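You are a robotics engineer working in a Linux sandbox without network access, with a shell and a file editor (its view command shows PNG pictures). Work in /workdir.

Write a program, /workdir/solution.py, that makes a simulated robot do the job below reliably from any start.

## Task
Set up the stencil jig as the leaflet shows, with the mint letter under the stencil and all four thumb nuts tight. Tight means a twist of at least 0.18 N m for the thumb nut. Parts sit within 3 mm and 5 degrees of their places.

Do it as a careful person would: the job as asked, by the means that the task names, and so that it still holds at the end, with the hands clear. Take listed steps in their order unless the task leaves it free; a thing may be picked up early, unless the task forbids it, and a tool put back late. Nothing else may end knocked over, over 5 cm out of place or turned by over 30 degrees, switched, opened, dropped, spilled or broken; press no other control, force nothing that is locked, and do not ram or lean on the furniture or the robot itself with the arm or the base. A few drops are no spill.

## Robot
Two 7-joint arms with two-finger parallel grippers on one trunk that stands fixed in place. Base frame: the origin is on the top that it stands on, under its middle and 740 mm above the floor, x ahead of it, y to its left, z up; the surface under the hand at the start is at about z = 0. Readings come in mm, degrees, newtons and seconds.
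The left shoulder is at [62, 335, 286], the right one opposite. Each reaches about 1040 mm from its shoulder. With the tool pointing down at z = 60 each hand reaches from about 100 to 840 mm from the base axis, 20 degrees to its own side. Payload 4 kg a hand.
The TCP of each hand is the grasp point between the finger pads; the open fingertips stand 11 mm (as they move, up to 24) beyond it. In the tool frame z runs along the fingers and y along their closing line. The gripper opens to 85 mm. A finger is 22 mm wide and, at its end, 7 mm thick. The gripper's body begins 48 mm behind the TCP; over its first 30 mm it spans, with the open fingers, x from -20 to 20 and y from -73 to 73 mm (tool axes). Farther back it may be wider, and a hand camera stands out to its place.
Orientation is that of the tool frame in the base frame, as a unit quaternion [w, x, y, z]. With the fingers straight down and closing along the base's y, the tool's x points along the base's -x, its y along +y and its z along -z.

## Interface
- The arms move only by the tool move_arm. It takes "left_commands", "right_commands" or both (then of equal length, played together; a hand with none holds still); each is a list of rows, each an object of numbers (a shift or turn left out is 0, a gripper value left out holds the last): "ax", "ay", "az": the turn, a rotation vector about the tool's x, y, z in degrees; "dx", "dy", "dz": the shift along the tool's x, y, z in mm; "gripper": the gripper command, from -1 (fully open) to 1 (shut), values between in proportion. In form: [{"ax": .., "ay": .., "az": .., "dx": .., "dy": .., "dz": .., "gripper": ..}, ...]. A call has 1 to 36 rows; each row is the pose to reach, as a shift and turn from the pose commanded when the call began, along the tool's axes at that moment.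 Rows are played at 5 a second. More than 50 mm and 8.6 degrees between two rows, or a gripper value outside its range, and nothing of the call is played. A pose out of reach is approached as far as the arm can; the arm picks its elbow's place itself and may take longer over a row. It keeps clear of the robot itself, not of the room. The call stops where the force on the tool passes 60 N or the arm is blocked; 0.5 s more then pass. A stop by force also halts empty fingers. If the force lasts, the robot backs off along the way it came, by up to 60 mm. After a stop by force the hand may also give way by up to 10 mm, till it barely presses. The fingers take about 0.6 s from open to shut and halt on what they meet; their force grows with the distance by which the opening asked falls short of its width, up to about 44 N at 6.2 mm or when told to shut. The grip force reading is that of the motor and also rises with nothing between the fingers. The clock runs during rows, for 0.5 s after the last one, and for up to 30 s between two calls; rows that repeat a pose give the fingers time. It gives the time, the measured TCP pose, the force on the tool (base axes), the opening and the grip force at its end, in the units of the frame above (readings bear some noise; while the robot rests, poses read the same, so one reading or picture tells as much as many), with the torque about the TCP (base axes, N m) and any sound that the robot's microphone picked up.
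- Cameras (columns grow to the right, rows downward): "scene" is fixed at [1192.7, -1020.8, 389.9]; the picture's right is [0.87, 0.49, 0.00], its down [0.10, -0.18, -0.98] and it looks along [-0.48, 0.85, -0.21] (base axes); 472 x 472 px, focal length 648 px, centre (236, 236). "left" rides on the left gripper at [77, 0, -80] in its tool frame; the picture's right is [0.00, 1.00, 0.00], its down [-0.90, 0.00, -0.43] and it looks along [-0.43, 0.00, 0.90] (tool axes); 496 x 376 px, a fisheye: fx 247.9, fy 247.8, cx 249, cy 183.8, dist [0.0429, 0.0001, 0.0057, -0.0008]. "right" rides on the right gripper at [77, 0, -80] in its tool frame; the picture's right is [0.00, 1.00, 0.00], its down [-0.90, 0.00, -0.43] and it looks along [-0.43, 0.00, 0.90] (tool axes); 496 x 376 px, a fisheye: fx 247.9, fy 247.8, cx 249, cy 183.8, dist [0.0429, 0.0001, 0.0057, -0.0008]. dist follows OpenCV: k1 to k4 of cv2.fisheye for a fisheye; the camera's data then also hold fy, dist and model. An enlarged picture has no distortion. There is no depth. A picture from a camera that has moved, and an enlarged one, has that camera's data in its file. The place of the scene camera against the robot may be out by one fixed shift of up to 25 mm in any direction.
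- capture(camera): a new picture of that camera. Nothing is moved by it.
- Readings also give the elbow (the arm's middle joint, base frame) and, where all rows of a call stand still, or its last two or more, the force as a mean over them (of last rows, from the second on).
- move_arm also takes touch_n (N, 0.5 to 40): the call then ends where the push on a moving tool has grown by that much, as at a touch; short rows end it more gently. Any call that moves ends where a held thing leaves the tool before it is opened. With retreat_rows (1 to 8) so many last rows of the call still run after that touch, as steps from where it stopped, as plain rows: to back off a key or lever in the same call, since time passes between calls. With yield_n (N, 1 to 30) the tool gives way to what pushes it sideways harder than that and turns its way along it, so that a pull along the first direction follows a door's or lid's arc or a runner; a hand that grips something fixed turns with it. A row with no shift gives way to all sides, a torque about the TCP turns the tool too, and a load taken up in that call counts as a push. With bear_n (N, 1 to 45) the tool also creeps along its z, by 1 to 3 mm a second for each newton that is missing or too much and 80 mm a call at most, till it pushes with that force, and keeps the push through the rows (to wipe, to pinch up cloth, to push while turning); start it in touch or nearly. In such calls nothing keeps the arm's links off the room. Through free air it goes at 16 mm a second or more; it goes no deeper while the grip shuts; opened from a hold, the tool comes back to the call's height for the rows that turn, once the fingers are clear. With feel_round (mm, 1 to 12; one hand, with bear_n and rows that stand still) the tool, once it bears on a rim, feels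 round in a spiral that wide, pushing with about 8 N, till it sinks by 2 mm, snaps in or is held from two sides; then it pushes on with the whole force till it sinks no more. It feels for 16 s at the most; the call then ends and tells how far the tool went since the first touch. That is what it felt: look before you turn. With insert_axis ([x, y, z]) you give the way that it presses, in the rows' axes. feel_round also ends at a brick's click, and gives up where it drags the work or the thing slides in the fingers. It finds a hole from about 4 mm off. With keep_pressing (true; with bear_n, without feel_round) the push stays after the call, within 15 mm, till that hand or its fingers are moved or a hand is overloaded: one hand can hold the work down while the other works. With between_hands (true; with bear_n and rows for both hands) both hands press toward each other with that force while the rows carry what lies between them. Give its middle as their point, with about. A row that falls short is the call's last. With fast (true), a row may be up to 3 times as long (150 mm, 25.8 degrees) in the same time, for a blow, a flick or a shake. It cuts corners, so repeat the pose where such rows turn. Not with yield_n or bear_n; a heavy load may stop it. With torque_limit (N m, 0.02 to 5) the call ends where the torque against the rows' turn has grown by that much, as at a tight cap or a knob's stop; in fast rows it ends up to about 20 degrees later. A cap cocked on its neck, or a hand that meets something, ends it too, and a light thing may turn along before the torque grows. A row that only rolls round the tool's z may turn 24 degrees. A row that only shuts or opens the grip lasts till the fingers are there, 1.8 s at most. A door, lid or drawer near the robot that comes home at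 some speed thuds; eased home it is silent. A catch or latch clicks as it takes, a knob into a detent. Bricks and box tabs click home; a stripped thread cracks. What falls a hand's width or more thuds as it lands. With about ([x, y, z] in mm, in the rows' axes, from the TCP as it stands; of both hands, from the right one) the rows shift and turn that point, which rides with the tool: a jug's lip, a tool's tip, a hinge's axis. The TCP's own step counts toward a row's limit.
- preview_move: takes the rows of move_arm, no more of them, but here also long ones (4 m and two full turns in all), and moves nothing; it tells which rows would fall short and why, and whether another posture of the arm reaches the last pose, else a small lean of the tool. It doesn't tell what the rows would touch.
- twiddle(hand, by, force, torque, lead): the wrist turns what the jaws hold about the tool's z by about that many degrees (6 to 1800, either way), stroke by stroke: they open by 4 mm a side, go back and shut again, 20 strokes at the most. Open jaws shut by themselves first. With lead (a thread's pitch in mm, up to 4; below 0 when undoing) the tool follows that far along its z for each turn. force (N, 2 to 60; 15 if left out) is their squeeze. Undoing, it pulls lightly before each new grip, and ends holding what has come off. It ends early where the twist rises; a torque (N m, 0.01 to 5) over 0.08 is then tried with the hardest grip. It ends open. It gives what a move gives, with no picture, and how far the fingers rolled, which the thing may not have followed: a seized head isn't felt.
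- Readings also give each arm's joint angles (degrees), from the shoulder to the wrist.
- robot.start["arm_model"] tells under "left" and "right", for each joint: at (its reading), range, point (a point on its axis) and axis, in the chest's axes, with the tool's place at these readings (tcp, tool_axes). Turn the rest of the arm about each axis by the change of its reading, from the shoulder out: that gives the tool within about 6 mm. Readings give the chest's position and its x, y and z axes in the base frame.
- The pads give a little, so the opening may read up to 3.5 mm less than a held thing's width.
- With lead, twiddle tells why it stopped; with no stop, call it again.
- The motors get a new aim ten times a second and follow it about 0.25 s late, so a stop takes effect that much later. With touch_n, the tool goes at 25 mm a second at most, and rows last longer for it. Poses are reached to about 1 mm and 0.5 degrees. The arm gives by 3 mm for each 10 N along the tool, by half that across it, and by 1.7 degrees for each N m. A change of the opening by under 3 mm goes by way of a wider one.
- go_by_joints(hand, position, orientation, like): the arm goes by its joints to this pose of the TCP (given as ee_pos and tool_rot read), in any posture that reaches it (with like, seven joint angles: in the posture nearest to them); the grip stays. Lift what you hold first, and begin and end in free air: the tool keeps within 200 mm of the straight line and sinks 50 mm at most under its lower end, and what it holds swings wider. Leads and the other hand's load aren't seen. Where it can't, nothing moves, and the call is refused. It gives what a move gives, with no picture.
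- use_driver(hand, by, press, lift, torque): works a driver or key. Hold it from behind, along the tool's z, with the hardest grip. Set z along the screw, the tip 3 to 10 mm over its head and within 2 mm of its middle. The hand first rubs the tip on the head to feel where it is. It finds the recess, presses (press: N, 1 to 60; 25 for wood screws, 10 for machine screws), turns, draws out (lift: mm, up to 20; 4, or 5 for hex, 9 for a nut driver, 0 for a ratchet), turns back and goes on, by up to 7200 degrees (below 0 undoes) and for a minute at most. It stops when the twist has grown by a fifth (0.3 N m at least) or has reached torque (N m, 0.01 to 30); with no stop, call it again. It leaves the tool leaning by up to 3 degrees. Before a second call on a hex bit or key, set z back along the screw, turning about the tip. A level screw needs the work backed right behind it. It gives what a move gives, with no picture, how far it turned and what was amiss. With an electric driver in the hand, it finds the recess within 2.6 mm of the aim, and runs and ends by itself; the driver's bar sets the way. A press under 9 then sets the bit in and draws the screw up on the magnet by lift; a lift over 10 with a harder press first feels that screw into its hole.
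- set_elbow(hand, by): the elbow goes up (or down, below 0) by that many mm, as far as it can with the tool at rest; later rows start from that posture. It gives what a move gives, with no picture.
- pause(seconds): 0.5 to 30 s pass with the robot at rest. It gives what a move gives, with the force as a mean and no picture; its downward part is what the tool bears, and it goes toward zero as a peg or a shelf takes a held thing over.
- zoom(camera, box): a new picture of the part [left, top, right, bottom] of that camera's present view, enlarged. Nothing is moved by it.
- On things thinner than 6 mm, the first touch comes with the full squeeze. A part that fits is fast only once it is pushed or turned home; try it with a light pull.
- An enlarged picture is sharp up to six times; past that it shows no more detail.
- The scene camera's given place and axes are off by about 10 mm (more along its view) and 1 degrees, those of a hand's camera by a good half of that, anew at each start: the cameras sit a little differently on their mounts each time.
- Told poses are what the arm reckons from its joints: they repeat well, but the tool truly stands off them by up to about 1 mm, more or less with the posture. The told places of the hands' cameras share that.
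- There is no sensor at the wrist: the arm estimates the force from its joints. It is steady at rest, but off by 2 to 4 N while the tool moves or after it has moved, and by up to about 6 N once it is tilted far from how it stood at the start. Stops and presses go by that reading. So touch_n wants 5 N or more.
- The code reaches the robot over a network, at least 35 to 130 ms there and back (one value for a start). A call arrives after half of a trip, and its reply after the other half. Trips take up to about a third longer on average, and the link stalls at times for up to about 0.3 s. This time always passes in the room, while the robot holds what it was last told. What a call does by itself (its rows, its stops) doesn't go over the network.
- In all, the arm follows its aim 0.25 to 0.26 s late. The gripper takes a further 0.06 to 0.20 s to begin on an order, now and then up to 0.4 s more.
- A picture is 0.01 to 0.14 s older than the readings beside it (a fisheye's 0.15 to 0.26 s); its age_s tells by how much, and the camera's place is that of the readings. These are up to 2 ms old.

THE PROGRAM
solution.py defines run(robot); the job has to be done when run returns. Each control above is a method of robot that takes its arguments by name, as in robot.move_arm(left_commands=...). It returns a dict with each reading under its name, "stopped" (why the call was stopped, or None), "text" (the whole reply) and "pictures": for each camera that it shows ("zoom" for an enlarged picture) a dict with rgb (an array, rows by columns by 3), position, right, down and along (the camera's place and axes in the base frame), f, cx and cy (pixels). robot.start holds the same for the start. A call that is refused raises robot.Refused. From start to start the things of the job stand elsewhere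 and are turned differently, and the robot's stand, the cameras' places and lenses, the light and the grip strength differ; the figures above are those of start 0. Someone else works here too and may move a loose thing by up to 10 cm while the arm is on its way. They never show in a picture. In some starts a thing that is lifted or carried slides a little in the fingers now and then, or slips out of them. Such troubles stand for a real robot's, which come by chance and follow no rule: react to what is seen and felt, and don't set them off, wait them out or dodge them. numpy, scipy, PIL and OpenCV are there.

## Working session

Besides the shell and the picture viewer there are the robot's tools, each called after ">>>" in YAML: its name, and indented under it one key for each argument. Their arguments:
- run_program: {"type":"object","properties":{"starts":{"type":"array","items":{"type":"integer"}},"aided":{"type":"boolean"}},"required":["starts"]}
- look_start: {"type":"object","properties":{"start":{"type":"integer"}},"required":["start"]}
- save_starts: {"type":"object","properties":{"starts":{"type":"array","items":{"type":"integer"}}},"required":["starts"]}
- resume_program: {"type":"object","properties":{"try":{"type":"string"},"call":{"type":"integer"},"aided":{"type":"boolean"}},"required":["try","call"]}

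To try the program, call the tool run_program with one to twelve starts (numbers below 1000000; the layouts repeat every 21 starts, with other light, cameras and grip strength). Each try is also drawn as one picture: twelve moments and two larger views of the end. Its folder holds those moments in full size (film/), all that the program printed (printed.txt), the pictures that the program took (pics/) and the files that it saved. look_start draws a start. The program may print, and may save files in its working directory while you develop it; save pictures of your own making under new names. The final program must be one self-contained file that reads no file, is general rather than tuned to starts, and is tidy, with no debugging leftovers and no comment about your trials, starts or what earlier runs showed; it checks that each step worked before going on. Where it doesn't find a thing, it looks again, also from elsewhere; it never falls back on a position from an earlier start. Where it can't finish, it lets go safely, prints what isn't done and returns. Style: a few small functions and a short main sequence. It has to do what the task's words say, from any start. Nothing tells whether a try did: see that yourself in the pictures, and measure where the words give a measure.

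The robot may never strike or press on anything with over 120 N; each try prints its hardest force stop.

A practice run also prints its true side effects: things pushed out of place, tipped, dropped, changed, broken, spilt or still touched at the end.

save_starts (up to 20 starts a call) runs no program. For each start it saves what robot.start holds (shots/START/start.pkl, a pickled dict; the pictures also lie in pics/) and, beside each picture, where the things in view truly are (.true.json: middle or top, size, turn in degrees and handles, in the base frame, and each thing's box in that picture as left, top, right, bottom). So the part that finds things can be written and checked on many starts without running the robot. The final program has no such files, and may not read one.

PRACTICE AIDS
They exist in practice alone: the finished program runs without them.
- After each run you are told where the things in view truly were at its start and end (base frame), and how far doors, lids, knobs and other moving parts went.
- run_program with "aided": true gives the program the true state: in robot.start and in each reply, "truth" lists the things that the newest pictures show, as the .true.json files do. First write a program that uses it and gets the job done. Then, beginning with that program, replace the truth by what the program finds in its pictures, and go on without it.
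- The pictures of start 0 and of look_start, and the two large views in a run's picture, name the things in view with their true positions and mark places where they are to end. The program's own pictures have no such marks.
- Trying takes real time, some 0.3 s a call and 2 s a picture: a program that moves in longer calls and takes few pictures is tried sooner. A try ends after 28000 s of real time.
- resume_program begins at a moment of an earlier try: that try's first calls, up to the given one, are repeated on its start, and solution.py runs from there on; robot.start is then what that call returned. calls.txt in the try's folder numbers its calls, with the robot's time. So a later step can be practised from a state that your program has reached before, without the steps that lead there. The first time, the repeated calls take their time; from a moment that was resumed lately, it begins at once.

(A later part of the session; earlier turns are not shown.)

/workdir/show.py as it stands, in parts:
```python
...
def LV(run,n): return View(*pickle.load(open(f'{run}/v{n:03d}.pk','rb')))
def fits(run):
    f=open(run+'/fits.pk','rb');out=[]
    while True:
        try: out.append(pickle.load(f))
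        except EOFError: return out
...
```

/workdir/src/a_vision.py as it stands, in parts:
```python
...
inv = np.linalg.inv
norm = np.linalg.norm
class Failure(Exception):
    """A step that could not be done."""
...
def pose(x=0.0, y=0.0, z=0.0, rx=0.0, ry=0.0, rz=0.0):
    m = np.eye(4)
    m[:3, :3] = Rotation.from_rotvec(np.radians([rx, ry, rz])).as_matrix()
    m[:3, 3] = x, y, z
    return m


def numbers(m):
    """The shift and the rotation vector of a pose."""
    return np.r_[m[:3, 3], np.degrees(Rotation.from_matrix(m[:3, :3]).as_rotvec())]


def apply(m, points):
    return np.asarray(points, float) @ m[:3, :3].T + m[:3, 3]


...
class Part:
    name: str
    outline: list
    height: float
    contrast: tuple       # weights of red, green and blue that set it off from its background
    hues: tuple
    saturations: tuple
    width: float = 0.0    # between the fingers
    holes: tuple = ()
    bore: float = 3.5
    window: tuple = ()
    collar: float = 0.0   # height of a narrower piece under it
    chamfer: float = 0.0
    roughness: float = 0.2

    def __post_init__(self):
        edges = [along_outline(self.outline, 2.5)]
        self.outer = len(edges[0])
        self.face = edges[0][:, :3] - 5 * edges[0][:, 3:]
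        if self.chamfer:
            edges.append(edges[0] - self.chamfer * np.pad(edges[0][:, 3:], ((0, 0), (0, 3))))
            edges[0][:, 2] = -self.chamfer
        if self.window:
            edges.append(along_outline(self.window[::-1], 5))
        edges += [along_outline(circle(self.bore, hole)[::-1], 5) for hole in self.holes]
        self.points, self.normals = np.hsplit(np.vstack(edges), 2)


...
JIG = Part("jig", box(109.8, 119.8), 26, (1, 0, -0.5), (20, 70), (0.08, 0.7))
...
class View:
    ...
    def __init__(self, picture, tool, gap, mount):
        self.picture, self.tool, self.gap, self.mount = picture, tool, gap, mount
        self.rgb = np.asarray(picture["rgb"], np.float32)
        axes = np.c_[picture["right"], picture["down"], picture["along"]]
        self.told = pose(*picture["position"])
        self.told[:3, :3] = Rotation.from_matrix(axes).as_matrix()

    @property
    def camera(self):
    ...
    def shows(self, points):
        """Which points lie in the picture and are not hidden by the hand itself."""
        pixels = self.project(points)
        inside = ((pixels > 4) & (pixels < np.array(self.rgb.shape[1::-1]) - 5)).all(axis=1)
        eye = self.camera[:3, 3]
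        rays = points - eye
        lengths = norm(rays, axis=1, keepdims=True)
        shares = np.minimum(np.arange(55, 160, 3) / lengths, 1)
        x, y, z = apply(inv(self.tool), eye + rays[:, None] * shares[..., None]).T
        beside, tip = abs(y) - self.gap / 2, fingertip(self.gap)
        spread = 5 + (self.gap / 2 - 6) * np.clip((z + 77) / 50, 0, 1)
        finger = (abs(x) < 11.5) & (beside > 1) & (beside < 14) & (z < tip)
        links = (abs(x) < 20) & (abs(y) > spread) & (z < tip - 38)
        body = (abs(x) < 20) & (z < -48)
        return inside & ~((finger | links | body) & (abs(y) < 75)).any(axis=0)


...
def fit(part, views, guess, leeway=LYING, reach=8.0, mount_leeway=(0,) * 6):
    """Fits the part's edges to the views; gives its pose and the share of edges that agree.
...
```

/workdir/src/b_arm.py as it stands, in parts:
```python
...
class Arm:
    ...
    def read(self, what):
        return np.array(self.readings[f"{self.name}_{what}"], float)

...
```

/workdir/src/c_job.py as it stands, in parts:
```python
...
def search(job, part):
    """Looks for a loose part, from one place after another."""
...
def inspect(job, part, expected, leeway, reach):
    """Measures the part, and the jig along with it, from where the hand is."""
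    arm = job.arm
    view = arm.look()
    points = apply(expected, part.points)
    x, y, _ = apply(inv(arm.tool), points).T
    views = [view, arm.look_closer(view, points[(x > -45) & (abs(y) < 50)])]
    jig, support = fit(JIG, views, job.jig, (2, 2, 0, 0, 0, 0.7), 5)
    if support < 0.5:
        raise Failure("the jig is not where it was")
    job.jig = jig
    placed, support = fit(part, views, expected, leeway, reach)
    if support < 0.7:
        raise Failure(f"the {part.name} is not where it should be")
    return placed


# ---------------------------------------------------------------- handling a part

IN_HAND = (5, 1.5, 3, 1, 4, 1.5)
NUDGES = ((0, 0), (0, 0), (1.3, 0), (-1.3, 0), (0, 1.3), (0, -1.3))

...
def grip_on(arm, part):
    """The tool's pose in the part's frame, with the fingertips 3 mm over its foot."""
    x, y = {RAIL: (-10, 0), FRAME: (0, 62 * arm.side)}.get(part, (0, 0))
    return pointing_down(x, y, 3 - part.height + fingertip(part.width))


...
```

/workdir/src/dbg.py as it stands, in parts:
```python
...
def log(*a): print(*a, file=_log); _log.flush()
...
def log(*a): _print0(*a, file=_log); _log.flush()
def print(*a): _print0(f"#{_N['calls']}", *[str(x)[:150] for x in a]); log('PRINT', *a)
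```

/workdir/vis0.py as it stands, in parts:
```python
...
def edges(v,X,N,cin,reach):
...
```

```bash
cd /workdir && for d in runs/013_*; do echo $d; grep -E "RESULT|PRINT|rolled|heard" $d/log.txt | cut -c1-250; done
```

```text
runs/013_start2
  RESULT end stop [0.26 -0.59 -0.25 0 -0.41 -0.24] 0.7808036172592103
  RESULT end stop [0.52 -0.48 -0.19 0.03 -0.42 -0.22] 0.8476800099879699
PRINT the letter is no longer where it was; trying again
  RESULT letter [0.25 0.52 -1.5 0.1 0.18 -0.03] 0.6138686245327455
  RESULT side rail [-0.43 -0.92 -0.14 0.01 0.18 -0.05] 1.096741077519559
  RESULT side rail [1.01 -0.34 0.05 -0.02 0.04 0.22] 1.1959186731638098
  RESULT stencil frame [0.48 0.45 -0.45 -0.2 -0.1 0.05] 0.7349074274722164
#188 t321.3 r turn_nut<tighten [379.3 31.5 85.5 0 -0.3 -89.8] F [-0.5 -1.6 -0.1] T [0.2 -0.09 0.1] gap 41.3 0.0 {'by': 810, 'torque': 0.25, 'lead': 1.0} ['fingers rolled: 810.0', 'strokes: 6']
#190 t384.9 r turn_nut<tighten [379.4 31.7 83.7 -0.1 0.7 -90.5] F [-0.3 -1.4 -0.4] T [0.17 0.05 0.05] gap 41.3 0.1 {'by': 810, 'torque': 0.25, 'lead': 1.0} ['fingers rolled: 810.0', 'strokes: 6']
#192 t441.5 r turn_nut<tighten [379.3 32.1 84.1 -0.7 0.4 33] F [-1.2 -0.6 0.4] T [0.05 -0.22 0.06] gap 41.3 0.0 {'by': 810, 'torque': 0.25, 'lead': 1.0} ['fingers rolled: 559.0', 'strokes: 6', 'stopped: the twist at the wrist rose to the torque asked
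#194 t454.6 r turn_nut<tighten [379.3 32.1 85.9 -0.3 0.2 -6.3] F [-0.1 0.1 0.2] T [-0.03 -0.01 0.05] gap 41.3 0.1 {'by': 60, 'torque': 0.4, 'lead': 1.0} ['fingers rolled: 1.0', 'strokes: 2', 'stopped: the twist at the wrist rose to the torque asked f
#196 t467.1 r turn_nut<tighten [379.9 31.9 85.9 -0.1 0.4 -10] F [-0.5 -0.9 -0.1] T [0.05 -0.05 -0.07] gap 41.3 0.1 {'by': 60, 'torque': 0.4, 'lead': 1.0} ['fingers rolled: 1.0', 'strokes: 2', 'stopped: the twist at the wrist rose to the torque asked 
  RESULT thumb nut [-0.1 -0.17 -0.27 0 0 -0.05] 0.20453112435079474
runs/013_start3
  RESULT end stop [0.38 -0.55 0.26 0.07 -0.34 0.07] 0.7337139744038262
  RESULT end stop [-0.32 -0.55 0.26 0.1 -0.29 -0.01] 0.5770586187712147
  RESULT letter [0.15 0.26 -0.4 -0.05 0.06 -0.04] 0.33156157793779883
  RESULT side rail [-0.24 -0.39 -0.07 -0.02 -0.06 0.12] 0.6113835208936701
  RESULT side rail [0.44 -0.76 0.49 0.08 -0.12 -0.06] 0.9477846892901985
PRINT the jig is not where it was; trying again
PRINT the jig is not where it was; trying again
PRINT the stencil frame doesn't line up; trying again
PRINT the jig is not where it was; trying again
PRINT the stencil frame doesn't line up; trying again
PRINT Giving up: the stencil frame could not be put in its place.
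PRINT Not done: stencil frame, thumb nut
runs/013_start6
PRINT Giving up: the right camera's views of the jig don't agree.
PRINT Not done: end stop, end stop, letter, side rail, side rail, stencil frame, thumb nut
runs/013_start7
  RESULT end stop [0.39 -0.6 0.08 0.04 -0.23 0.16] 0.7940757628756062
  RESULT end stop [0.27 0.35 -0.11 0.07 0.16 -0.06] 0.4491498814506281
  RESULT letter [0.85 0.22 -0.77 -0.19 0.03 0.2] 1.0696783353260735
  RESULT side rail [0.73 0.03 -0.14 0.1 0.49 -0.01] 0.5846666895321085
  RESULT side rail [-0.32 -0.19 -0.26 0.06 0.37 -0.12] 0.5577156016806007
PRINT the right arm was stopped in row 10 (right hand): the held thing left the tool; the commanded pose is now the measured one; trying again
  RESULT stencil frame [-0.04 -0.23 -0.6 -0.22 -0.03 -0.14] 0.498062611138869
#200 t330.0 r turn_nut<tighten [379.5 30.3 87.3 0.8 -0.8 -89.6] F [-1.9 0.6 -1.4] T [-0.23 -0.36 0.11] gap 41.2 0.0 {'by': 810, 'torque': 0.25, 'lead': 1.0} ['fingers rolled: 810.0', 'strokes: 6']
#202 t394.6 r turn_nut<tighten [379.5 30.2 85.2 0.2 -0.4 -90.2] F [-2.3 1.7 0.3] T [-0.25 -0.37 -0.04] gap 41.2 0.0 {'by': 810, 'torque': 0.25, 'lead': 1.0} ['fingers rolled: 810.0', 'strokes: 6']
#204 t450.4 r turn_nut<tighten [379.7 30.8 84 0.6 -0.6 -13.2] F [-2.3 0.9 0.6] T [-0.14 -0.54 -0.05] gap 41.2 0.1 {'by': 810, 'torque': 0.25, 'lead': 1.0} ['fingers rolled: 533.0', 'strokes: 6', 'stopped: the twist at the wrist rose to the torque ask
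#206 t464.2 r turn_nut<tighten [380 30.6 85.8 0.2 -0.4 -23.5] F [-2.8 0.5 -0.9] T [-0.22 -0.4 0.03] gap 42.2 0.0 {'by': 60, 'torque': 0.4, 'lead': 1.0} ['fingers rolled: 17.0', 'strokes: 2', 'stopped: the twist at the wrist rose to the torque asked f
#208 t477.0 r turn_nut<tighten [380.1 31 85.3 -0 -0.2 -3.3] F [-2.4 1.2 -0.5] T [-0.29 -0.45 0.02] gap 41.2 0.1 {'by': 60, 'torque': 0.4, 'lead': 1.0} ['fingers rolled: 1.0', 'strokes: 2', 'stopped: the twist at the wrist rose to the torque asked for
  RESULT thumb nut [-0.06 0.35 0.4 0 0 0.03] 0.35715613379284994
```

```bash
cd /workdir && export OMP_NUM_THREADS=1 OPENBLAS_NUM_THREADS=1; cut -c1-200 runs/013_start6/log.txt; echo; awk '/^#14[0-9] /,/^#18[0-9] /' runs/013_start3/log.txt | grep -E "fit|pick" | cut -c1-200; echo; awk '/^#140 /,/^#16[0-9] /' runs/013_start7/log.txt | cut -c1-260; python3 show.py 013_start6 6 8 10 12 14 16
```

```text
#1 t1.0 l get_ready<run [427.1 169.3 380.2 0 -0.1 180] F [-1 1.3 -1.9] T [0.04 -0.22 -0.08] gap 85.3 0.1  
#2 t8.9 l get_ready<run [429.9 379.9 380.2 0 0.3 -0.2] F [0.1 -1.1 0.1] T [0.13 0 -0.03] gap 85.3 0.1 {'position': [430.0, 380.0, 380.0], 'orientation': [0, 1, 0, 0], 'like': [0, 10, 0, 80, 0, 90, 0]}
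#3 t10.2 r get_ready<run [497.1 -218.5 380.5 0.1 -0.1 -179.9] F [0.7 0.3 -1.2] T [0.02 0.01 0.02] gap 85.3 0.0  
#4 t17.9 r get_ready<run [429.8 -379.7 380 0.1 -0 -0.1] F [-0.1 0.5 -0.2] T [0.02 -0.01 -0.05] gap 85.3 0.0 {'position': [430.0, -380.0, 380.0], 'orientation': [0, 1, 0, 0], 'like': [0, 10, 0, 80, 0, 
#5 t21.8 r travel<find_jig [500.1 0.1 289.7 0.1 0.1 -0] F [-0.9 1 0.9] T [0.07 -0.14 0.01] gap 85.3 0.0  
    detect jig 6 (0,) ['[461.36 -121.99 13.93 0.68 -0.28 -0]']
#7 t23.8 r calibrate<run [461.1 -32.9 221.2 0.1 -0 -0.1] F [-0.1 0.6 -1] T [-0.07 -0.16 0.01] gap 85.3 0.1  
#9 t26.9 r calibrate<run [461.5 -122.3 161.1 0.1 -0.1 84.9] F [0.1 -0.6 -0.2] T [0.18 -0.03 0.15] gap 85.3 0.0  
#11 t30.1 r calibrate<run [461.8 -121.8 141.6 -0.3 0 0] F [-0.2 -0.8 0.2] T [0.23 -0.1 0.12] gap 85.3 0.0  
#13 t33.2 r calibrate<run [461.2 -121.9 161.3 -0.1 -0.2 -84.9] F [0.3 0.5 -1.2] T [0.04 0.03 0] gap 85.3 0.1  
#15 t36.4 r calibrate<run [461.3 -212.1 220.3 -0.1 -0.1 -0] F [0.1 0.9 -0.7] T [0.09 -0.02 0.04] gap 85.3 0.1  
    fit jig calibrate<run [6, 8, 10, 12, 14, 16] [459.24 -122.18 26 0 0 1.36] d [-2.12 -0.19 0 0 0 1.36] 0.25
    fit jig calibrate<run [6, 8, 10, 12, 14, 16] [459.08 -121.87 26 0 0 0.81] d [-0.16 0.31 0 0 0 -0.55] 0.24
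PRINT Giving up: the right camera's views of the jig don't agree.
PRINT Not done: end stop, end stop, letter, side rail, side rail, stencil frame, thumb nut
#17 t39.8 r travel<park [480 -459.7 289.5 0.1 0 0] F [-0.9 1.2 -0.1] T [-0.09 -0.13 0.01] gap 85.3 0.0  

#142 t204.6 r travel<pick [444.7 -316.4 126.8 -0.3 0 -0.9] F [-2.6 -1.2 -2.1] T [0.04 -0.56 0.01] gap 41.3 0.0  
    fit stencil frame pick<install [143] [443.96 -254.55 13 0 0 -0.93] d [-1.43 0.5 0 0 0 -0.23] 1.0
#144 t206.3 r travel<pick [442.4 -316.4 51.7 0.2 0.2 -0.9] F [-1 0.2 -0.2] T [-0.17 -0.19 0.01] gap 41.3 0.2  
    fit stencil frame pick<install [145] [444.49 -254.77 13 0 0 -0.92] d [0.53 -0.21 0 0 0 0.01] 1.0
#146 t208.0 r pick<install [443.5 -316.6 26.7 0.2 0.2 -0.9] F [-2.4 -0.7 0.2] T [0 -0.41 0.06] gap 41.3 0.1 {'touch_n': 8} 
#147 t209.1 r set_gap<pick [443.5 -316.5 26.7 0.2 0.1 -0.9] F [-2.7 -1 0] T [-0.15 -0.76 -0.1] gap 28.0 38.9  
    fit jig inspect<line_up [149, 150] [460.77 -31.21 26 0 0 0.26] d [0.65 -0.44 0 0 0 -0.13] 0.36
    fit jig search<install [155] [461.1 -29.93 26 0 0 0.22] d [0.99 0.84 0 0 0 -0.17] 1.0
#156 t227.7 r travel<pick [445.1 -315.8 127.3 0 0.1 -0.5] F [-2.5 -1.2 -1.8] T [0 -0.52 0] gap 41.3 0.0  
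    fit stencil frame pick<install [157] [444.78 -254.99 13 0 0 -0.65] d [-0.71 -0.86 0 0 0 0.03] 1.0
#158 t229.4 r travel<pick [443.7 -317.1 52.2 0 0.1 -1] F [-2.3 0.7 -0.5] T [-0.11 -0.49 -0.06] gap 41.3 0.0  
    fit stencil frame pick<install [159] [444.1 -255.04 13 0 0 -0.67] d [-0.69 -0.06 0 0 0 -0.01] 1.0
#160 t231.0 r pick<install [443.5 -317.4 26.8 0 0.1 -1] F [-2 0 0] T [-0.03 -0.41 0.04] gap 41.3 0.0 {'touch_n': 8} 
#161 t232.2 r set_gap<pick [443.5 -317.3 26.8 0 0.1 -1] F [-1.3 1.1 -0.4] T [-0.39 -0.28 -0.14] gap 28.0 38.8  
    fit jig inspect<line_up [163, 164] [460.84 -30.93 26 0 0 0.2] d [-0.27 -1 0 0 0 -0.02] 0.37
    fit jig search<install [169] [461.64 -30.8 26 0 0 0.18] d [0.53 -0.87 0 0 0 -0.05] 1.0
#170 t250.9 r travel<pick [446.1 -317.5 126.4 0.1 -0 -0.2] F [-2.6 -2.2 -0.7] T [0.14 -0.48 0.07] gap 41.3 0.0  
    fit stencil frame pick<install [171] [444.57 -255.66 13 0 0 -0.24] d [-1.58 0.21 0 0 0 0.11] 1.0
#172 t252.5 r travel<pick [443.7 -317.1 51.8 0.1 0.1 -0.3] F [-2.4 -0.2 -1.7] T [-0.12 -0.51 0.05] gap 41.3 0.0  
    fit stencil frame pick<install [173] [444.87 -255.32 13 0 0 -0.17] d [0.3 0.35 0 0 0 0.07] 1.0
#174 t254.1 r pick<install [445.1 -316.9 26.5 0.1 -0 -0.3] F [-2.8 -0.8 -2] T [0.11 -0.59 0.09] gap 41.3 0.1 {'touch_n': 8} 
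#175 t255.3 r set_gap<pick [445.2 -316.9 26.5 -0 0 -0.3] F [-2.4 -1.3 -2] T [0.03 -0.46 0.02] gap 28.0 38.9  
    fit jig inspect<line_up [177, 178] [465.47 -30.98 26 0 0 0.26] d [3.83 -0.19 0 0 0 0.08] 0.65
    fit stencil frame inspect<line_up [177, 178] [460.11 -30.13 99.37 -0.05 -0.13 0.28] d [-0.42 -0.13 -0.15 -0.17 0.1 -0.01] 0.96
    fit jig inspect<line_up [180, 181] [466.22 -30.63 26 0 0 0.2] d [0.75 0.35 0 0 0 -0.05] 0.78
    fit stencil frame inspect<line_up [180, 181] [465.54 -30.56 82.12 -0.06 -0.12 0.23] d [0.03 0.16 0.35 -0.01 0.02 -0.05] 0.95

#140 t207.3 l travel<park [480.2 459.9 289.8 0.1 0.2 -0.1] F [-0.1 -0.5 0.2] T [0.22 0 0.03] gap 38.9 0.1  
#141 t210.4 r travel<pick [450.5 -313.8 126.4 0.1 -0 -1.8] F [-2.1 0.4 -1.4] T [-0.26 -0.41 0.07] gap 40.9 0.0  
    fit stencil frame pick<install [142] [453.44 -251.32 13 0 0 -1.58] d [0.2 0.45 0 0 0 0.34] 1.0
#143 t212.1 r travel<pick [452.1 -313.8 51.6 0.1 -0 -1.8] F [-3.1 1.1 0.7] T [-0.09 -0.52 0.12] gap 41.2 0.0  
    fit stencil frame pick<install [144] [453.16 -250.82 13 0 0 -1.55] d [-0.29 0.49 0 0 0 0.02] 1.0
#145 t213.7 r pick<install [451 -312.1 26.2 0.1 -0 -1.8] F [-2.7 0.1 -0.1] T [-0.09 -0.38 0.07] gap 40.9 0.1 {'touch_n': 8} 
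#146 t214.7 r set_gap<pick [451.7 -312.8 26.8 0.1 -0 -1.4] F [-3.2 -0.6 -0.3] T [-0.11 -0.54 0.02] gap 28.1 42.1  
#147 t217.0 r travel<put [454.7 -217.4 114.3 0.1 -0.1 -0.8] F [-3.5 0.4 -1.5] T [-0.05 -0.65 0.02] gap 0.0 24.4  ['stopped in row 10 (right hand): the held thing left the tool; the commanded pose is now the measured one']
PRINT the right arm was stopped in row 10 (right hand): the held thing left the tool; the commanded pose is now the measured one; trying again
#148 t220.0 r travel<search [502.3 -31.8 290 0.1 -0 -0.9] F [-3.8 0.6 0.2] T [-0.19 -0.57 0.06] gap 0.0 24.9  
    fit jig search<install [149] [460.64 -29.99 26 0 0 0.09] d [0.18 0.1 0 0 0 0.32] 1.0
    detect stencil frame 149 () ['[452.23 -278.99 13 0 0 4.71]']
#150 t224.8 r travel<pick [455.6 -341.4 127.6 -0.2 0.2 4.4] F [-2.4 1.3 -0.6] T [-0.32 -0.36 0.13] gap 40.9 0.1  
    fit stencil frame pick<install [151] [451.56 -278 13 0 0 4.72] d [-0.59 1.04 0 0 0 0] 1.0
#152 t226.4 r travel<pick [456.1 -340.2 52.3 -0.2 -0.1 4.4] F [-2.7 0 -0.9] T [-0.14 -0.55 0.09] gap 40.9 0.0  
    fit stencil frame pick<install [153] [451.24 -277.93 13 0 0 4.78] d [-0.31 0.1 0 0 0 0.06] 1.0
#154 t228.0 r pick<install [455.8 -339.8 26.5 -0.2 -0 4.4] F [-1.2 1.5 -0.1] T [-0.39 -0.27 0.17] gap 40.9 0.1 {'touch_n': 8} 
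#155 t229.2 r set_gap<pick [456.7 -340.3 27.9 -0.3 -0 4.4] F [-1.2 1.1 0.8] T [-0.47 -0.15 0.05] gap 28.1 41.6  
#156 t232.9 r travel<put [461.2 -92.8 115.7 0 0.2 -0.2] F [-1.6 0.6 -1.3] T [-0.3 -0.3 -0.04] gap 28.1 41.9  
    fit jig inspect<line_up [157, 158] [462.94 -29.39 26 0 0 0.12] d [2.3 0.59 0 0 0 0.03] 0.66
    fit stencil frame inspect<line_up [157, 158] [461.08 -29.99 100.68 0.08 0.26 0.14] d [0.39 0.11 -0.5 -0.26 0.05 -0.05] 0.96
#159 t234.3 r line_up<put [463.2 -92.5 97.7 -0.1 0.2 -0.2] F [-2.2 0.6 -2] T [-0.29 -0.53 -0.02] gap 28.1 41.1  
    fit jig inspect<line_up [160, 161] [461 -29.55 26 0 0 0.12] d [-1.94 -0.15 0 0 0 0] 0.82
    fit stencil frame inspect<line_up [160, 161] [463.15 -29.69 82.88 0.03 0.28 0.13] d [0.06 0.04 0.33 0.06 0.02 -0.01] 0.97
#162 t235.6 r line_up<put [461.1 -92.3 97.7 -0.2 -0.5 -0.2] F [-3.1 -0.8 -2.3] T [-0.05 -0.52 0.14] gap 28.1 41.8  
```

View /workdir/v/a.png

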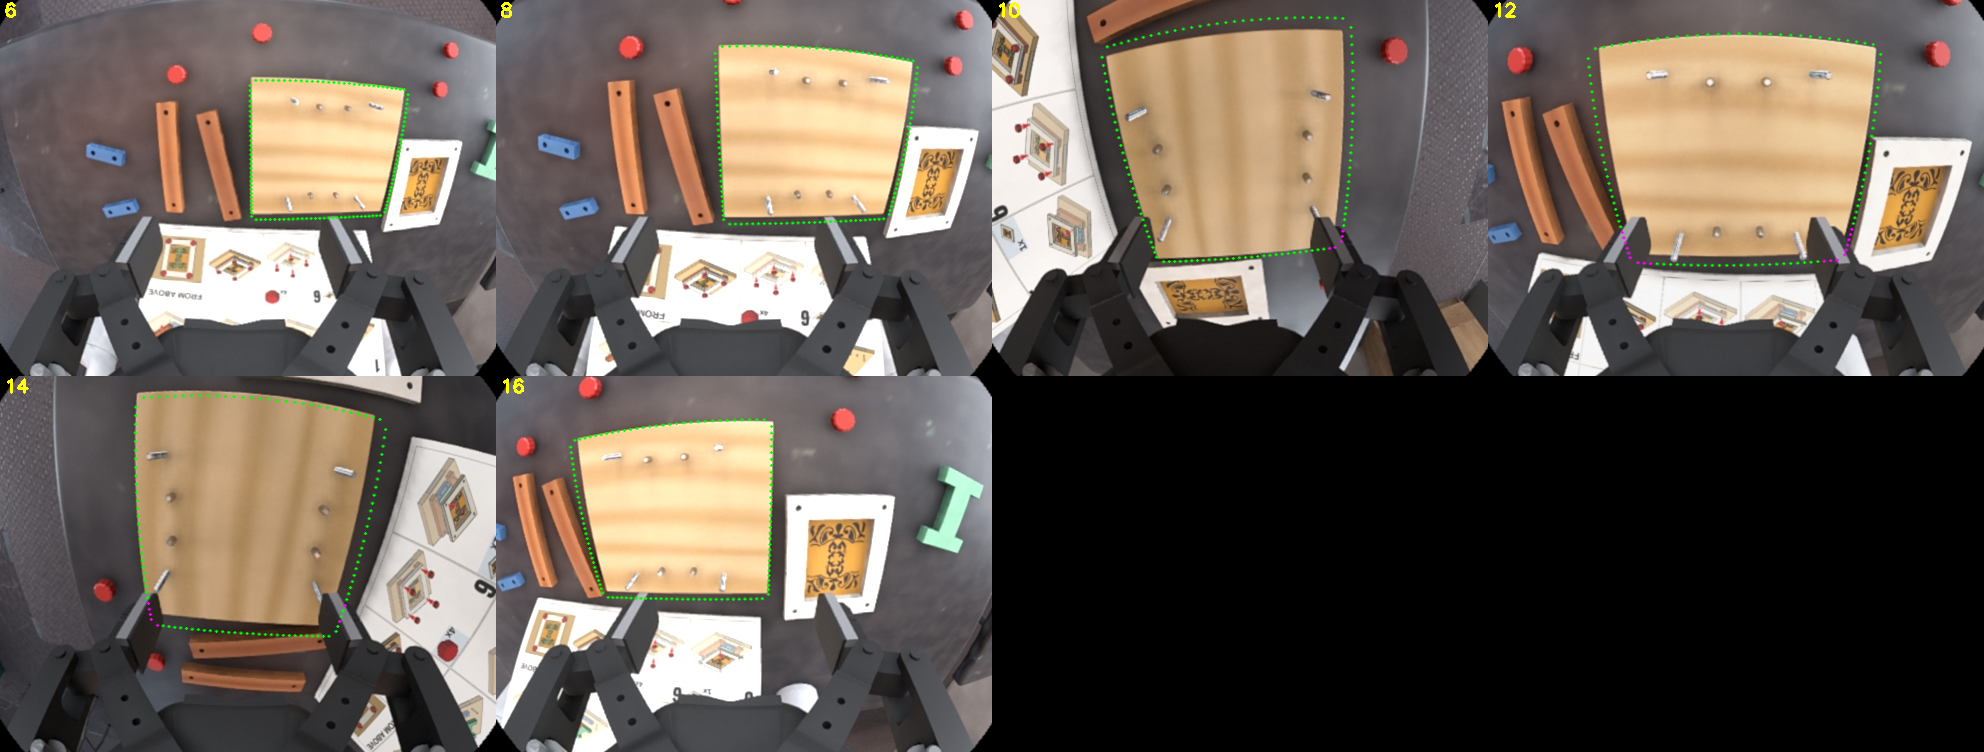

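```bash
cd /workdir && export OMP_NUM_THREADS=1 OPENBLAS_NUM_THREADS=1; python3 - <<'E'
s=open('src/a_vision.py').read()
s=s.replace("self.face = edges[0][:, :3] - 5 * edges[0][:, 3:]","self.face = np.vstack([edges[0][:, :3] - self.width * share * edges[0][:, 3:]\n                               for share in (0.2, 0.4)])")
s=s.replace('''    width: float = 0.0    # between the fingers''','''    width: float = 50.0   # between the fingers''')
s=s.replace('''        self.told[:3, :3] = Rotation.from_matrix(axes).as_matrix()
''','''        self.told[:3, :3] = Rotation.from_matrix(axes).as_matrix()
        self.covers = []    # parts, with their poses, that hide what lies behind them
''')
s=s.replace('''are not hidden by the hand itself."""''','''are hidden neither by the hand nor by a cover."""''')
s=s.replace('''        lengths = norm(rays, axis=1, keepdims=True)
''','''        for part, placed in self.covers:
            start, ends = apply(inv(placed), eye), apply(inv(placed), points)
            for level in (0, -part.height):
                crossing = start + (ends - start) * (level - start[2]) / (ends[:, 2:] - start[2])
                inside &= (abs(crossing[:, :2]) > np.max(part.outline, axis=0) + 2).any(axis=1)
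        lengths = norm(rays, axis=1, keepdims=True)
''')
open('src/a_vision.py','w').write(s)
s=open('src/c_job.py').read()
old=s[s.index("    jig, support = fit(JIG, views, job.jig, (2, 2"):s.index("    return placed\n\n\n# ---------------------------------------------------------------- handling")]
s=s.replace(old,'''    placed, support = fit(part, views, expected, leeway, reach)
    if support < 0.7:
        raise Failure(f"the {part.name} is not where it should be")
    for view in views:
        view.covers = [(part, placed)] + [(other, job.jig @ place) for other, place in job.done]
    jig, support = fit(JIG, views, job.jig, (2, 2, 0, 0, 0, 0.7), 5)
    if support < 0.5:
        raise Failure("the jig is not where it was")
    job.jig = jig
''')
s=s.replace("FRAME: (0, 62 * arm.side)","FRAME: (15, 62 * arm.side)")
open('src/c_job.py','w').write(s)
E
cat > t6.py <<'E'
from show import *
for run in sorted(glob.glob('runs/013*')):
  F=fits(run);seen=set()
  for name,ns,g,p,a,k in F:
    if len(ns)==6 and ns[0] not in seen:
        seen.add(ns[0])
        for d in ((0,0),(8,-8),(-8,8)):
            V=[LV(run,n) for n in ns];j=pose(*d)@g
            for r in(20,3): j,s=fit(JIG,V,j,reach=r,mount_leeway=(10,10,10,1,1,1))
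            print(run,ns[0],numbers(j),round(s,3),numbers(V[0].mount))
E
python3 t6.py; python3 show.py 013_start3 149 150 180 181
```

```text
runs/013_start2 6 [459.1  -29.15  26.     0.     0.     0.05] 0.997 [-2.   -1.17  3.6   0.46  0.31  0.7 ]
runs/013_start2 6 [459.1  -29.15  26.     0.     0.     0.05] 0.997 [-2.   -1.17  3.6   0.46  0.31  0.7 ]
runs/013_start2 6 [459.1  -29.15  26.     0.     0.     0.05] 0.997 [-2.   -1.17  3.6   0.46  0.31  0.7 ]
runs/013_start2 19 [459.65 -29.42  26.     0.     0.     0.01] 0.994 [ 3.35 -1.04 -0.66  0.23 -0.   -0.42]
runs/013_start2 19 [459.65 -29.42  26.     0.     0.     0.01] 0.994 [ 3.35 -1.04 -0.66  0.23 -0.   -0.42]
runs/013_start2 19 [459.65 -29.42  26.     0.     0.     0.01] 0.994 [ 3.35 -1.04 -0.66  0.23 -0.   -0.42]
runs/013_start3 6 [461.49 -30.9   26.     0.     0.     0.24] 0.997 [-6.38 -1.41 14.71 -0.09 -0.34  0.2 ]
runs/013_start3 6 [461.49 -30.9   26.     0.     0.     0.24] 0.997 [-6.38 -1.41 14.71 -0.09 -0.34  0.2 ]
runs/013_start3 6 [461.49 -30.9   26.     0.     0.     0.24] 0.997 [-6.38 -1.41 14.71 -0.09 -0.34  0.2 ]
runs/013_start3 19 [459.59 -30.15  26.     0.     0.     0.38] 0.996 [ 3.09  1.82  4.94  0.39 -0.51 -0.11]
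runs/013_start3 19 [459.59 -30.15  26.     0.     0.     0.38] 0.996 [ 3.09  1.82  4.94  0.39 -0.51 -0.11]
runs/013_start3 19 [459.59 -30.15  26.     0.     0.     0.38] 0.996 [ 3.09  1.82  4.94  0.39 -0.51 -0.11]
runs/013_start6 6 [ 460.65 -129.27   26.      0.      0.      0.02] 0.994 [  3.99   5.2  -12.04  -0.05   0.35   0.23]
runs/013_start6 6 [ 460.65 -129.27   26.      0.      0.      0.02] 0.994 [  3.99   5.2  -12.04  -0.05   0.35   0.23]
runs/013_start6 6 [ 460.65 -129.27   26.      0.      0.      0.02] 0.994 [  3.99   5.2  -12.04  -0.05   0.35   0.23]
runs/013_start7 6 [460.1  -29.26  26.     0.     0.     0.05] 0.994 [-2.67 -2.67  8.84  0.5   0.23 -0.04]
runs/013_start7 6 [460.1  -29.26  26.     0.     0.     0.05] 0.994 [-2.67 -2.67  8.84  0.5   0.23 -0.04]
runs/013_start7 6 [460.1  -29.26  26.     0.     0.     0.05] 0.994 [-2.67 -2.67  8.84  0.5   0.23 -0.04]
runs/013_start7 19 [460.11 -30.57  26.     0.     0.    -0.21] 0.996 [-0.04  4.26  4.3   0.03  0.33  0.2 ]
runs/013_start7 19 [460.11 -30.57  26.     0.     0.    -0.21] 0.996 [-0.04  4.26  4.3   0.03  0.33  0.2 ]
runs/013_start7 19 [460.11 -30.57  26.     0.     0.    -0.21] 0.996 [-0.04  4.26  4.3   0.03  0.33  0.2 ]
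```

View /workdir/v/a.png

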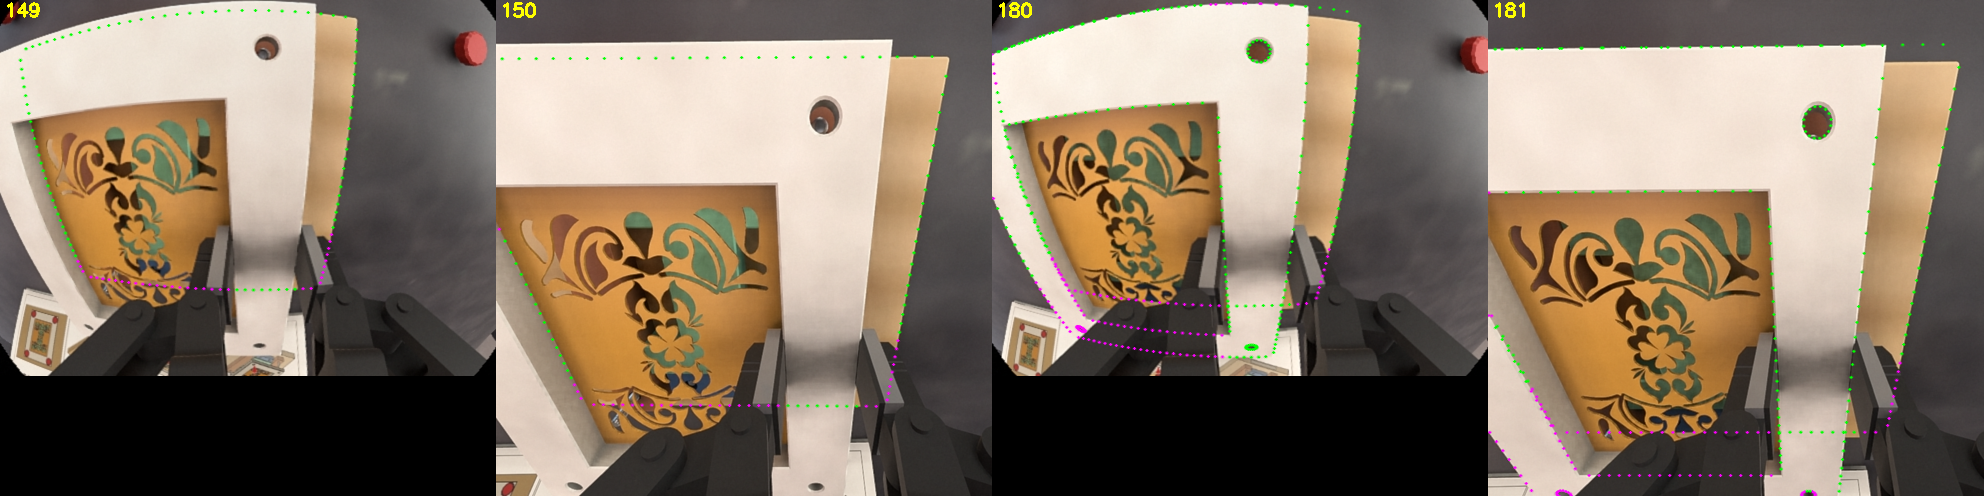

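```bash
cd /workdir && cat src/a_vision.py src/b_arm.py src/c_job.py src/dbg.py > solution.py && cat > rep.py <<'E'
import sys,glob,re
for d in sorted(glob.glob('/workdir/runs/'+sys.argv[1]+'*')):
    L=open(d+'/log.txt').read().split('\n');print(d.split('/')[-1]);o=[]
    g=[float(m.group(1)) for l in L if 'set_gap<pick' in l for m in [re.search(r'gap \S+ (\S+)',l)]]
    print('  grip',max(g or [0]),'lineups',sum('line_up<put' in l and l.startswith('#') for l in L),'lowers',sum('lower<' in l and l.startswith('#') for l in L))
    n=0;zs=[]
    for l in L:
        if l.startswith('#'): n=l.split()[0]
        if 'lower<finds' in l: zs.append(float(re.search(r'\[\S+ \S+ (\S+)',l).group(1)))
        if 'lower<finds' in l and len(zs)%2==0: o.append(f'dz{zs[-2]-zs[-1]:.1f}')
        if 'rolled' in l: o.append(re.search(r'rolled: (-?\d+)',l).group(1)+('*' if 'rose' in l else '!' if 'stopped' in l else ''))
        if 'RESULT' in l: o.append('%s:%.1f/%s'%(re.search(r'(\w+) \[',l).group(1),float(l.split()[-1]),re.search(r'\[\S+ \S+ (\S+)',l).group(1)))
        if 'heard' in l: o.append(n+re.search(r"heard[^']*",l).group(0))
        if 'PRINT' in l: o.append('\n    '+n+' '+l[6:110]+'\n   ')
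    print('  ',' '.join(o))
E
```

```text
(no output)
```

>>> run_program:
  starts: [3,6,8,10,11,12]

```text
start 3: the program ran to its end; ended at 1181 s after 305 calls; force stops 0; side effects: none; picture: runs/014_start3/film.png
truly, at the start (base frame, mm): stencil jig middle [460.0, -30.0, 33.0], turned 90.0 degrees; side rail middle [391.0, 133.0, 9.0], turned 86.0 degrees; end stop middle [550.0, 333.0, 8.0], turned 68.0 degrees; side rail middle [471.0, 213.0, 9.0], turned 81.0 degrees; end stop middle [405.0, 342.0, 8.0], turned 78.0 degrees; small serif letter middle [349.0, -428.0, 9.0], turned 126.0 degrees; stencil frame middle [444.0, -254.0, 7.0], turned 89.0 degrees; thumb nut middle [572.0, -260.0, 10.0], turned 83.0 degrees; thumb nut middle [638.0, -182.0, 10.0], turned 102.0 degrees; thumb nut middle [625.0, 21.0, 10.0], turned 99.0 degrees; thumb nut middle [617.0, 124.0, 10.0], turned 83.0 degrees; leaflet middle [174.0, 58.0, 133.0], turned 92.0 degrees
truly, at the end (base frame, mm): stencil jig middle [460.0, -30.0, 33.0], turned 90.0 degrees; side rail middle [460.0, -91.0, 35.0], turned 90.0 degrees; side rail middle [461.0, 31.0, 35.0], turned 90.0 degrees; small serif letter middle [460.0, -30.0, 35.0], turned 90.0 degrees; stencil frame middle [460.0, -30.0, 50.0], turned 90.0 degrees; thumb nut middle [380.0, 31.0, 66.0], turned 32.0 degrees; thumb nut middle [539.0, -91.0, 66.0], turned 58.0 degrees; thumb nut middle [379.0, -91.0, 66.0], turned 51.0 degrees; thumb nut middle [540.0, 31.0, 66.0], turned 32.0 degrees
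#176 the thumb nut is no longer where it was; trying again

start 6: the program ran to its end; ended at 83 s after 42 calls; force stops 0; side effects: none; picture: runs/014_start6/film.png
truly, at the start (base frame, mm): stencil jig middle [460.0, -130.0, 33.0], turned 90.0 degrees; side rail middle [426.0, 40.0, 9.0], turned 101.0 degrees; end stop middle [457.0, 244.0, 8.0], turned 74.0 degrees; side rail middle [443.0, 122.0, 9.0], turned 87.0 degrees; end stop middle [348.0, 239.0, 8.0], turned 103.0 degrees; small serif letter middle [476.0, -543.0, 9.0], turned 79.0 degrees; stencil frame middle [391.0, -352.0, 7.0], turned 93.0 degrees; thumb nut middle [652.0, -351.0, 10.0], turned 90.0 degrees; thumb nut middle [580.0, -336.0, 10.0], turned 73.0 degrees; thumb nut middle [635.0, -25.0, 10.0], turned 111.0 degrees; thumb nut middle [578.0, 99.0, 10.0], turned 112.0 degrees; leaflet middle [206.0, -28.0, 133.0], turned 87.0 degrees
truly, at the end (base frame, mm): stencil jig middle [460.0, -130.0, 33.0], turned 90.0 degrees; side rail middle [426.0, 40.0, 9.0], turned 101.0 degrees; end stop middle [455.0, -133.0, 34.0], turned 133.0 degrees; side rail middle [443.0, 122.0, 9.0], turned 87.0 degrees; end stop middle [348.0, 239.0, 8.0], turned 103.0 degrees; small serif letter middle [476.0, -543.0, 9.0], turned 79.0 degrees; stencil frame middle [391.0, -352.0, 7.0], turned 93.0 degrees; thumb nut middle [652.0, -351.0, 10.0], turned 90.0 degrees; thumb nut middle [580.0, -336.0, 10.0], turned 73.0 degrees; thumb nut middle [635.0, -25.0, 10.0], turned 111.0 degrees; thumb nut middle [578.0, 99.0, 10.0], turned 112.0 degrees
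#40 the end stop is not where it should be; trying again
#41 Giving up: the left arm was stopped in row 1 (left hand): the held thing left the tool; the commanded pose is now the measured one.
#41 Not done: end stop, end stop, letter, side rail, side rail, stencil frame, thumb nut, thumb nut, thumb nut, thumb nut

start 8: the program ran to its end; ended at 1123 s after 286 calls; force stops 0; side effects: none; picture: runs/014_start8/film.png
truly, at the start (base frame, mm): stencil jig middle [460.0, -30.0, 33.0], turned 90.0 degrees; side rail middle [412.0, 162.0, 9.0], turned 89.0 degrees; end stop middle [319.0, 286.0, 8.0], turned 92.0 degrees; side rail middle [461.0, 229.0, 9.0], turned 94.0 degrees; end stop middle [428.0, 325.0, 8.0], turned 118.0 degrees; small serif letter middle [318.0, -420.0, 9.0], turned 104.0 degrees; stencil frame middle [473.0, -259.0, 7.0], turned 87.0 degrees; thumb nut middle [644.0, -215.0, 10.0], turned 113.0 degrees; thumb nut middle [625.0, -112.0, 10.0], turned 61.0 degrees; thumb nut middle [607.0, 77.0, 10.0], turned 83.0 degrees; thumb nut middle [612.0, 185.0, 10.0], turned 113.0 degrees; leaflet middle [170.0, -3.0, 133.0], turned 89.0 degrees
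truly, at the end (base frame, mm): stencil jig middle [460.0, -30.0, 33.0], turned 90.0 degrees; side rail middle [459.0, -92.0, 35.0], turned 90.0 degrees; side rail middle [460.0, 30.0, 35.0], turned 90.0 degrees; small serif letter middle [460.0, -30.0, 35.0], turned 90.0 degrees; stencil frame middle [460.0, -30.0, 50.0], turned 90.0 degrees; thumb nut middle [380.0, 31.0, 66.0], turned 82.0 degrees; thumb nut middle [539.0, -91.0, 66.0], turned 31.0 degrees; thumb nut middle [379.0, -91.0, 66.0], turned 48.0 degrees; thumb nut middle [540.0, 31.0, 66.0], turned 78.0 degrees

start 10: the program ran to its end; ended at 1155 s after 299 calls; force stops 0; side effects: none; picture: runs/014_start10/film.png
truly, at the start (base frame, mm): stencil jig middle [460.0, -30.0, 33.0], turned 90.0 degrees; side rail middle [463.0, 162.0, 9.0], turned 87.0 degrees; end stop middle [498.0, 327.0, 8.0], turned 106.0 degrees; side rail middle [468.0, 236.0, 9.0], turned 89.0 degrees; end stop middle [374.0, 337.0, 8.0], turned 77.0 degrees; small serif letter middle [342.0, -404.0, 9.0], turned 83.0 degrees; stencil frame middle [442.0, -252.0, 7.0], turned 88.0 degrees; thumb nut middle [571.0, -253.0, 10.0], turned 84.0 degrees; thumb nut middle [615.0, -151.0, 10.0], turned 127.0 degrees; thumb nut middle [617.0, 21.0, 10.0], turned 88.0 degrees; thumb nut middle [641.0, 82.0, 10.0], turned 120.0 degrees; leaflet middle [221.0, 38.0, 133.0], turned 90.0 degrees
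truly, at the end (base frame, mm): stencil jig middle [459.0, -30.0, 33.0], turned 90.0 degrees; side rail middle [459.0, -91.0, 35.0], turned 90.0 degrees; side rail middle [460.0, 31.0, 35.0], turned 90.0 degrees; end stop middle [531.0, -30.0, 34.0], turned 90.0 degrees; small serif letter middle [460.0, -30.0, 35.0], turned 90.0 degrees; stencil frame middle [460.0, -31.0, 50.0], turned 90.0 degrees; thumb nut middle [379.0, 31.0, 66.0], turned 45.0 degrees; thumb nut middle [539.0, -91.0, 66.0], turned 91.0 degrees; thumb nut middle [379.0, -91.0, 66.0], turned 47.0 degrees; thumb nut middle [539.0, 31.0, 66.0], turned 81.0 degrees

start 11: the program ran to its end; ended at 509 s after 214 calls; force stops 0; side effects: none; picture: runs/014_start11/film.png
truly, at the start (base frame, mm): stencil jig middle [460.0, -30.0, 33.0], turned 90.0 degrees; side rail middle [438.0, 136.0, 9.0], turned 85.0 degrees; end stop middle [476.0, 322.0, 8.0], turned 108.0 degrees; side rail middle [455.0, 223.0, 9.0], turned 89.0 degrees; end stop middle [327.0, 298.0, 8.0], turned 92.0 degrees; small serif letter middle [494.0, -421.0, 9.0], turned 81.0 degrees; stencil frame middle [433.0, -256.0, 7.0], turned 84.0 degrees; thumb nut middle [653.0, -260.0, 10.0], turned 85.0 degrees; thumb nut middle [585.0, -236.0, 10.0], turned 83.0 degrees; thumb nut middle [657.0, 54.0, 10.0], turned 108.0 degrees; thumb nut middle [597.0, 158.0, 10.0], turned 71.0 degrees; leaflet middle [213.0, 5.0, 133.0], turned 90.0 degrees
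truly, at the end (base frame, mm): stencil jig middle [460.0, -30.0, 33.0], turned 90.0 degrees; side rail middle [460.0, -91.0, 35.0], turned 90.0 degrees; end stop middle [532.0, -29.0, 34.0], turned 90.0 degrees; side rail middle [460.0, 31.0, 35.0], turned 90.0 degrees; end stop middle [388.0, -30.0, 34.0], turned 90.0 degrees; small serif letter middle [460.0, -29.0, 35.0], turned 90.0 degrees; stencil frame middle [460.0, -29.0, 50.0], turned 90.0 degrees; thumb nut middle [380.0, 31.0, 66.0], turned 52.0 degrees; thumb nut middle [585.0, -237.0, 10.0], turned 83.0 degrees; thumb nut middle [657.0, 54.0, 10.0], turned 108.0 degrees; thumb nut middle [597.0, 158.0, 10.0], turned 71.0 degrees
#187 the thumb nut is no longer where it was; trying again
#191 the thumb nut is no longer where it was; trying again
#195 the thumb nut is no longer where it was; trying again
#199 the thumb nut is no longer where it was; trying again
#210 the thumb nut is not where it should be; trying again
#213 Giving up: the thumb nut could not be put in its place.
#213 Not done: thumb nut, thumb nut, thumb nut

start 12: the program ran to its end; ended at 1167 s after 287 calls; force stops 0; side effects: none; picture: runs/014_start12/film.png
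truly, at the start (base frame, mm): stencil jig middle [460.0, -30.0, 33.0], turned 90.0 degrees; side rail middle [446.0, 136.0, 9.0], turned 94.0 degrees; end stop middle [529.0, 293.0, 8.0], turned 52.0 degrees; side rail middle [459.0, 222.0, 9.0], turned 88.0 degrees; end stop middle [353.0, 307.0, 8.0], turned 82.0 degrees; small serif letter middle [412.0, -423.0, 9.0], turned 73.0 degrees; stencil frame middle [474.0, -256.0, 7.0], turned 89.0 degrees; thumb nut middle [632.0, -250.0, 10.0], turned 78.0 degrees; thumb nut middle [621.0, -64.0, 10.0], turned 80.0 degrees; thumb nut middle [654.0, 51.0, 10.0], turned 117.0 degrees; thumb nut middle [624.0, 143.0, 10.0], turned 61.0 degrees; leaflet middle [222.0, 26.0, 133.0], turned 92.0 degrees
truly, at the end (base frame, mm): stencil jig middle [459.0, -31.0, 33.0], turned 90.0 degrees; side rail middle [458.0, -92.0, 35.0], turned 90.0 degrees; side rail middle [458.0, 30.0, 35.0], turned 91.0 degrees; small serif letter middle [459.0, -30.0, 35.0], turned 91.0 degrees; stencil frame middle [459.0, -31.0, 50.0], turned 90.0 degrees; thumb nut middle [379.0, 30.0, 66.0], turned 42.0 degrees; thumb nut middle [539.0, -92.0, 66.0], turned 44.0 degrees; thumb nut middle [379.0, -92.0, 66.0], turned 80.0 degrees; thumb nut middle [539.0, 30.0, 66.0], turned 23.0 degrees
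```

```bash
cd /workdir && python3 rep.py 014
```

```text
014_start10
  grip 34.2 lineups 19 lowers 14
   stop:0.5/-1.01 stop:0.3/-0.62 letter:0.5/-1.09 rail:0.3/0.14 rail:0.6/-0.13 frame:1.1/-0.21 dz2.3 810 810 533* 17* 30* nut:0.8/2.1 dz1.7 810 810 543* 1* 60 nut:0.7/-1.15 dz2.1 810 810 552* 21* 1* nut:0.7/1.79 dz2.0 810 810 542* 11* 60 nut:0.1/0.01
014_start11
  grip 33.4 lineups 9 lowers 8
   stop:0.5/0.49 stop:0.3/0.4 letter:0.7/-0.92 rail:0.5/0.11 rail:0.5/0.24 frame:0.5/-0.1 dz2.0 810 810 533* 17* 21* nut:0.4/1.15 
    #186 the thumb nut is no longer where it was; trying again
    
    #190 the thumb nut is no longer where it was; trying again
    
    #194 the thumb nut is no longer where it was; trying again
    
    #198 the thumb nut is no longer where it was; trying again
    
    #208 the thumb nut is not where it should be; trying again
    
    #213 Giving up: the thumb nut could not be put in its place.
    
    #213 Not done: thumb nut, thumb nut, thumb nut
   
014_start12
  grip 25.3 lineups 15 lowers 14
   stop:0.9/-0.55 stop:0.4/-0.11 letter:0.7/-0.56 rail:1.0/-0.5 rail:0.6/-0.58 frame:0.9/-0.12 dz2.6 810 810 533* 60 60 nut:1.2/2.27 dz1.9 810 810 543* 60 60 nut:0.4/-1.55 dz2.0 810 810 546* 60 60 nut:1.1/1.99 dz2.1 810 810 542* 60 60 nut:0.4/-0.89
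014_start3
  grip 39.1 lineups 19 lowers 14
   stop:0.5/0.49 stop:0.6/0.16 letter:0.6/-0.8 rail:1.2/0.32 rail:0.6/-0.05 frame:0.8/0.64 
    #175 the thumb nut is no longer where it was; trying again
    dz2.3 810 810 533* 1* 1* nut:0.6/1.19 dz2.0 810 810 543* 41* 1* nut:0.4/-0.54 dz2.2 810 810 553* 11* 21* nut:0.1/0.32 dz2.1 810 810 542* 36* 60 nut:0.1/-0.4
014_start6
  grip 28.1 lineups 0 lowers 0
   
    #38 the end stop is not where it should be; trying again
    
    #41 Giving up: the left arm was stopped in row 1 (left hand): the held thing left the tool; the commanded po
    
    #41 Not done: end stop, end stop, letter, side rail, side rail, stencil frame, thumb nut, thumb nut, thumb n
   
014_start8
  grip 25.0 lineups 14 lowers 14
   stop:0.6/-0.15 stop:0.6/-0.16 letter:0.5/-0.98 rail:1.5/-0.41 rail:1.0/-0.57 frame:0.4/0.44 dz2.5 810 810 533* 60 60 nut:1.1/1.96 dz2.6 810 810 543* 60 60 nut:0.5/-1.38 dz1.9 810 810 546* 60 60 nut:0.5/1.31 dz2.2 810 810 542* 22* 60 nut:0.2/-0.77
```

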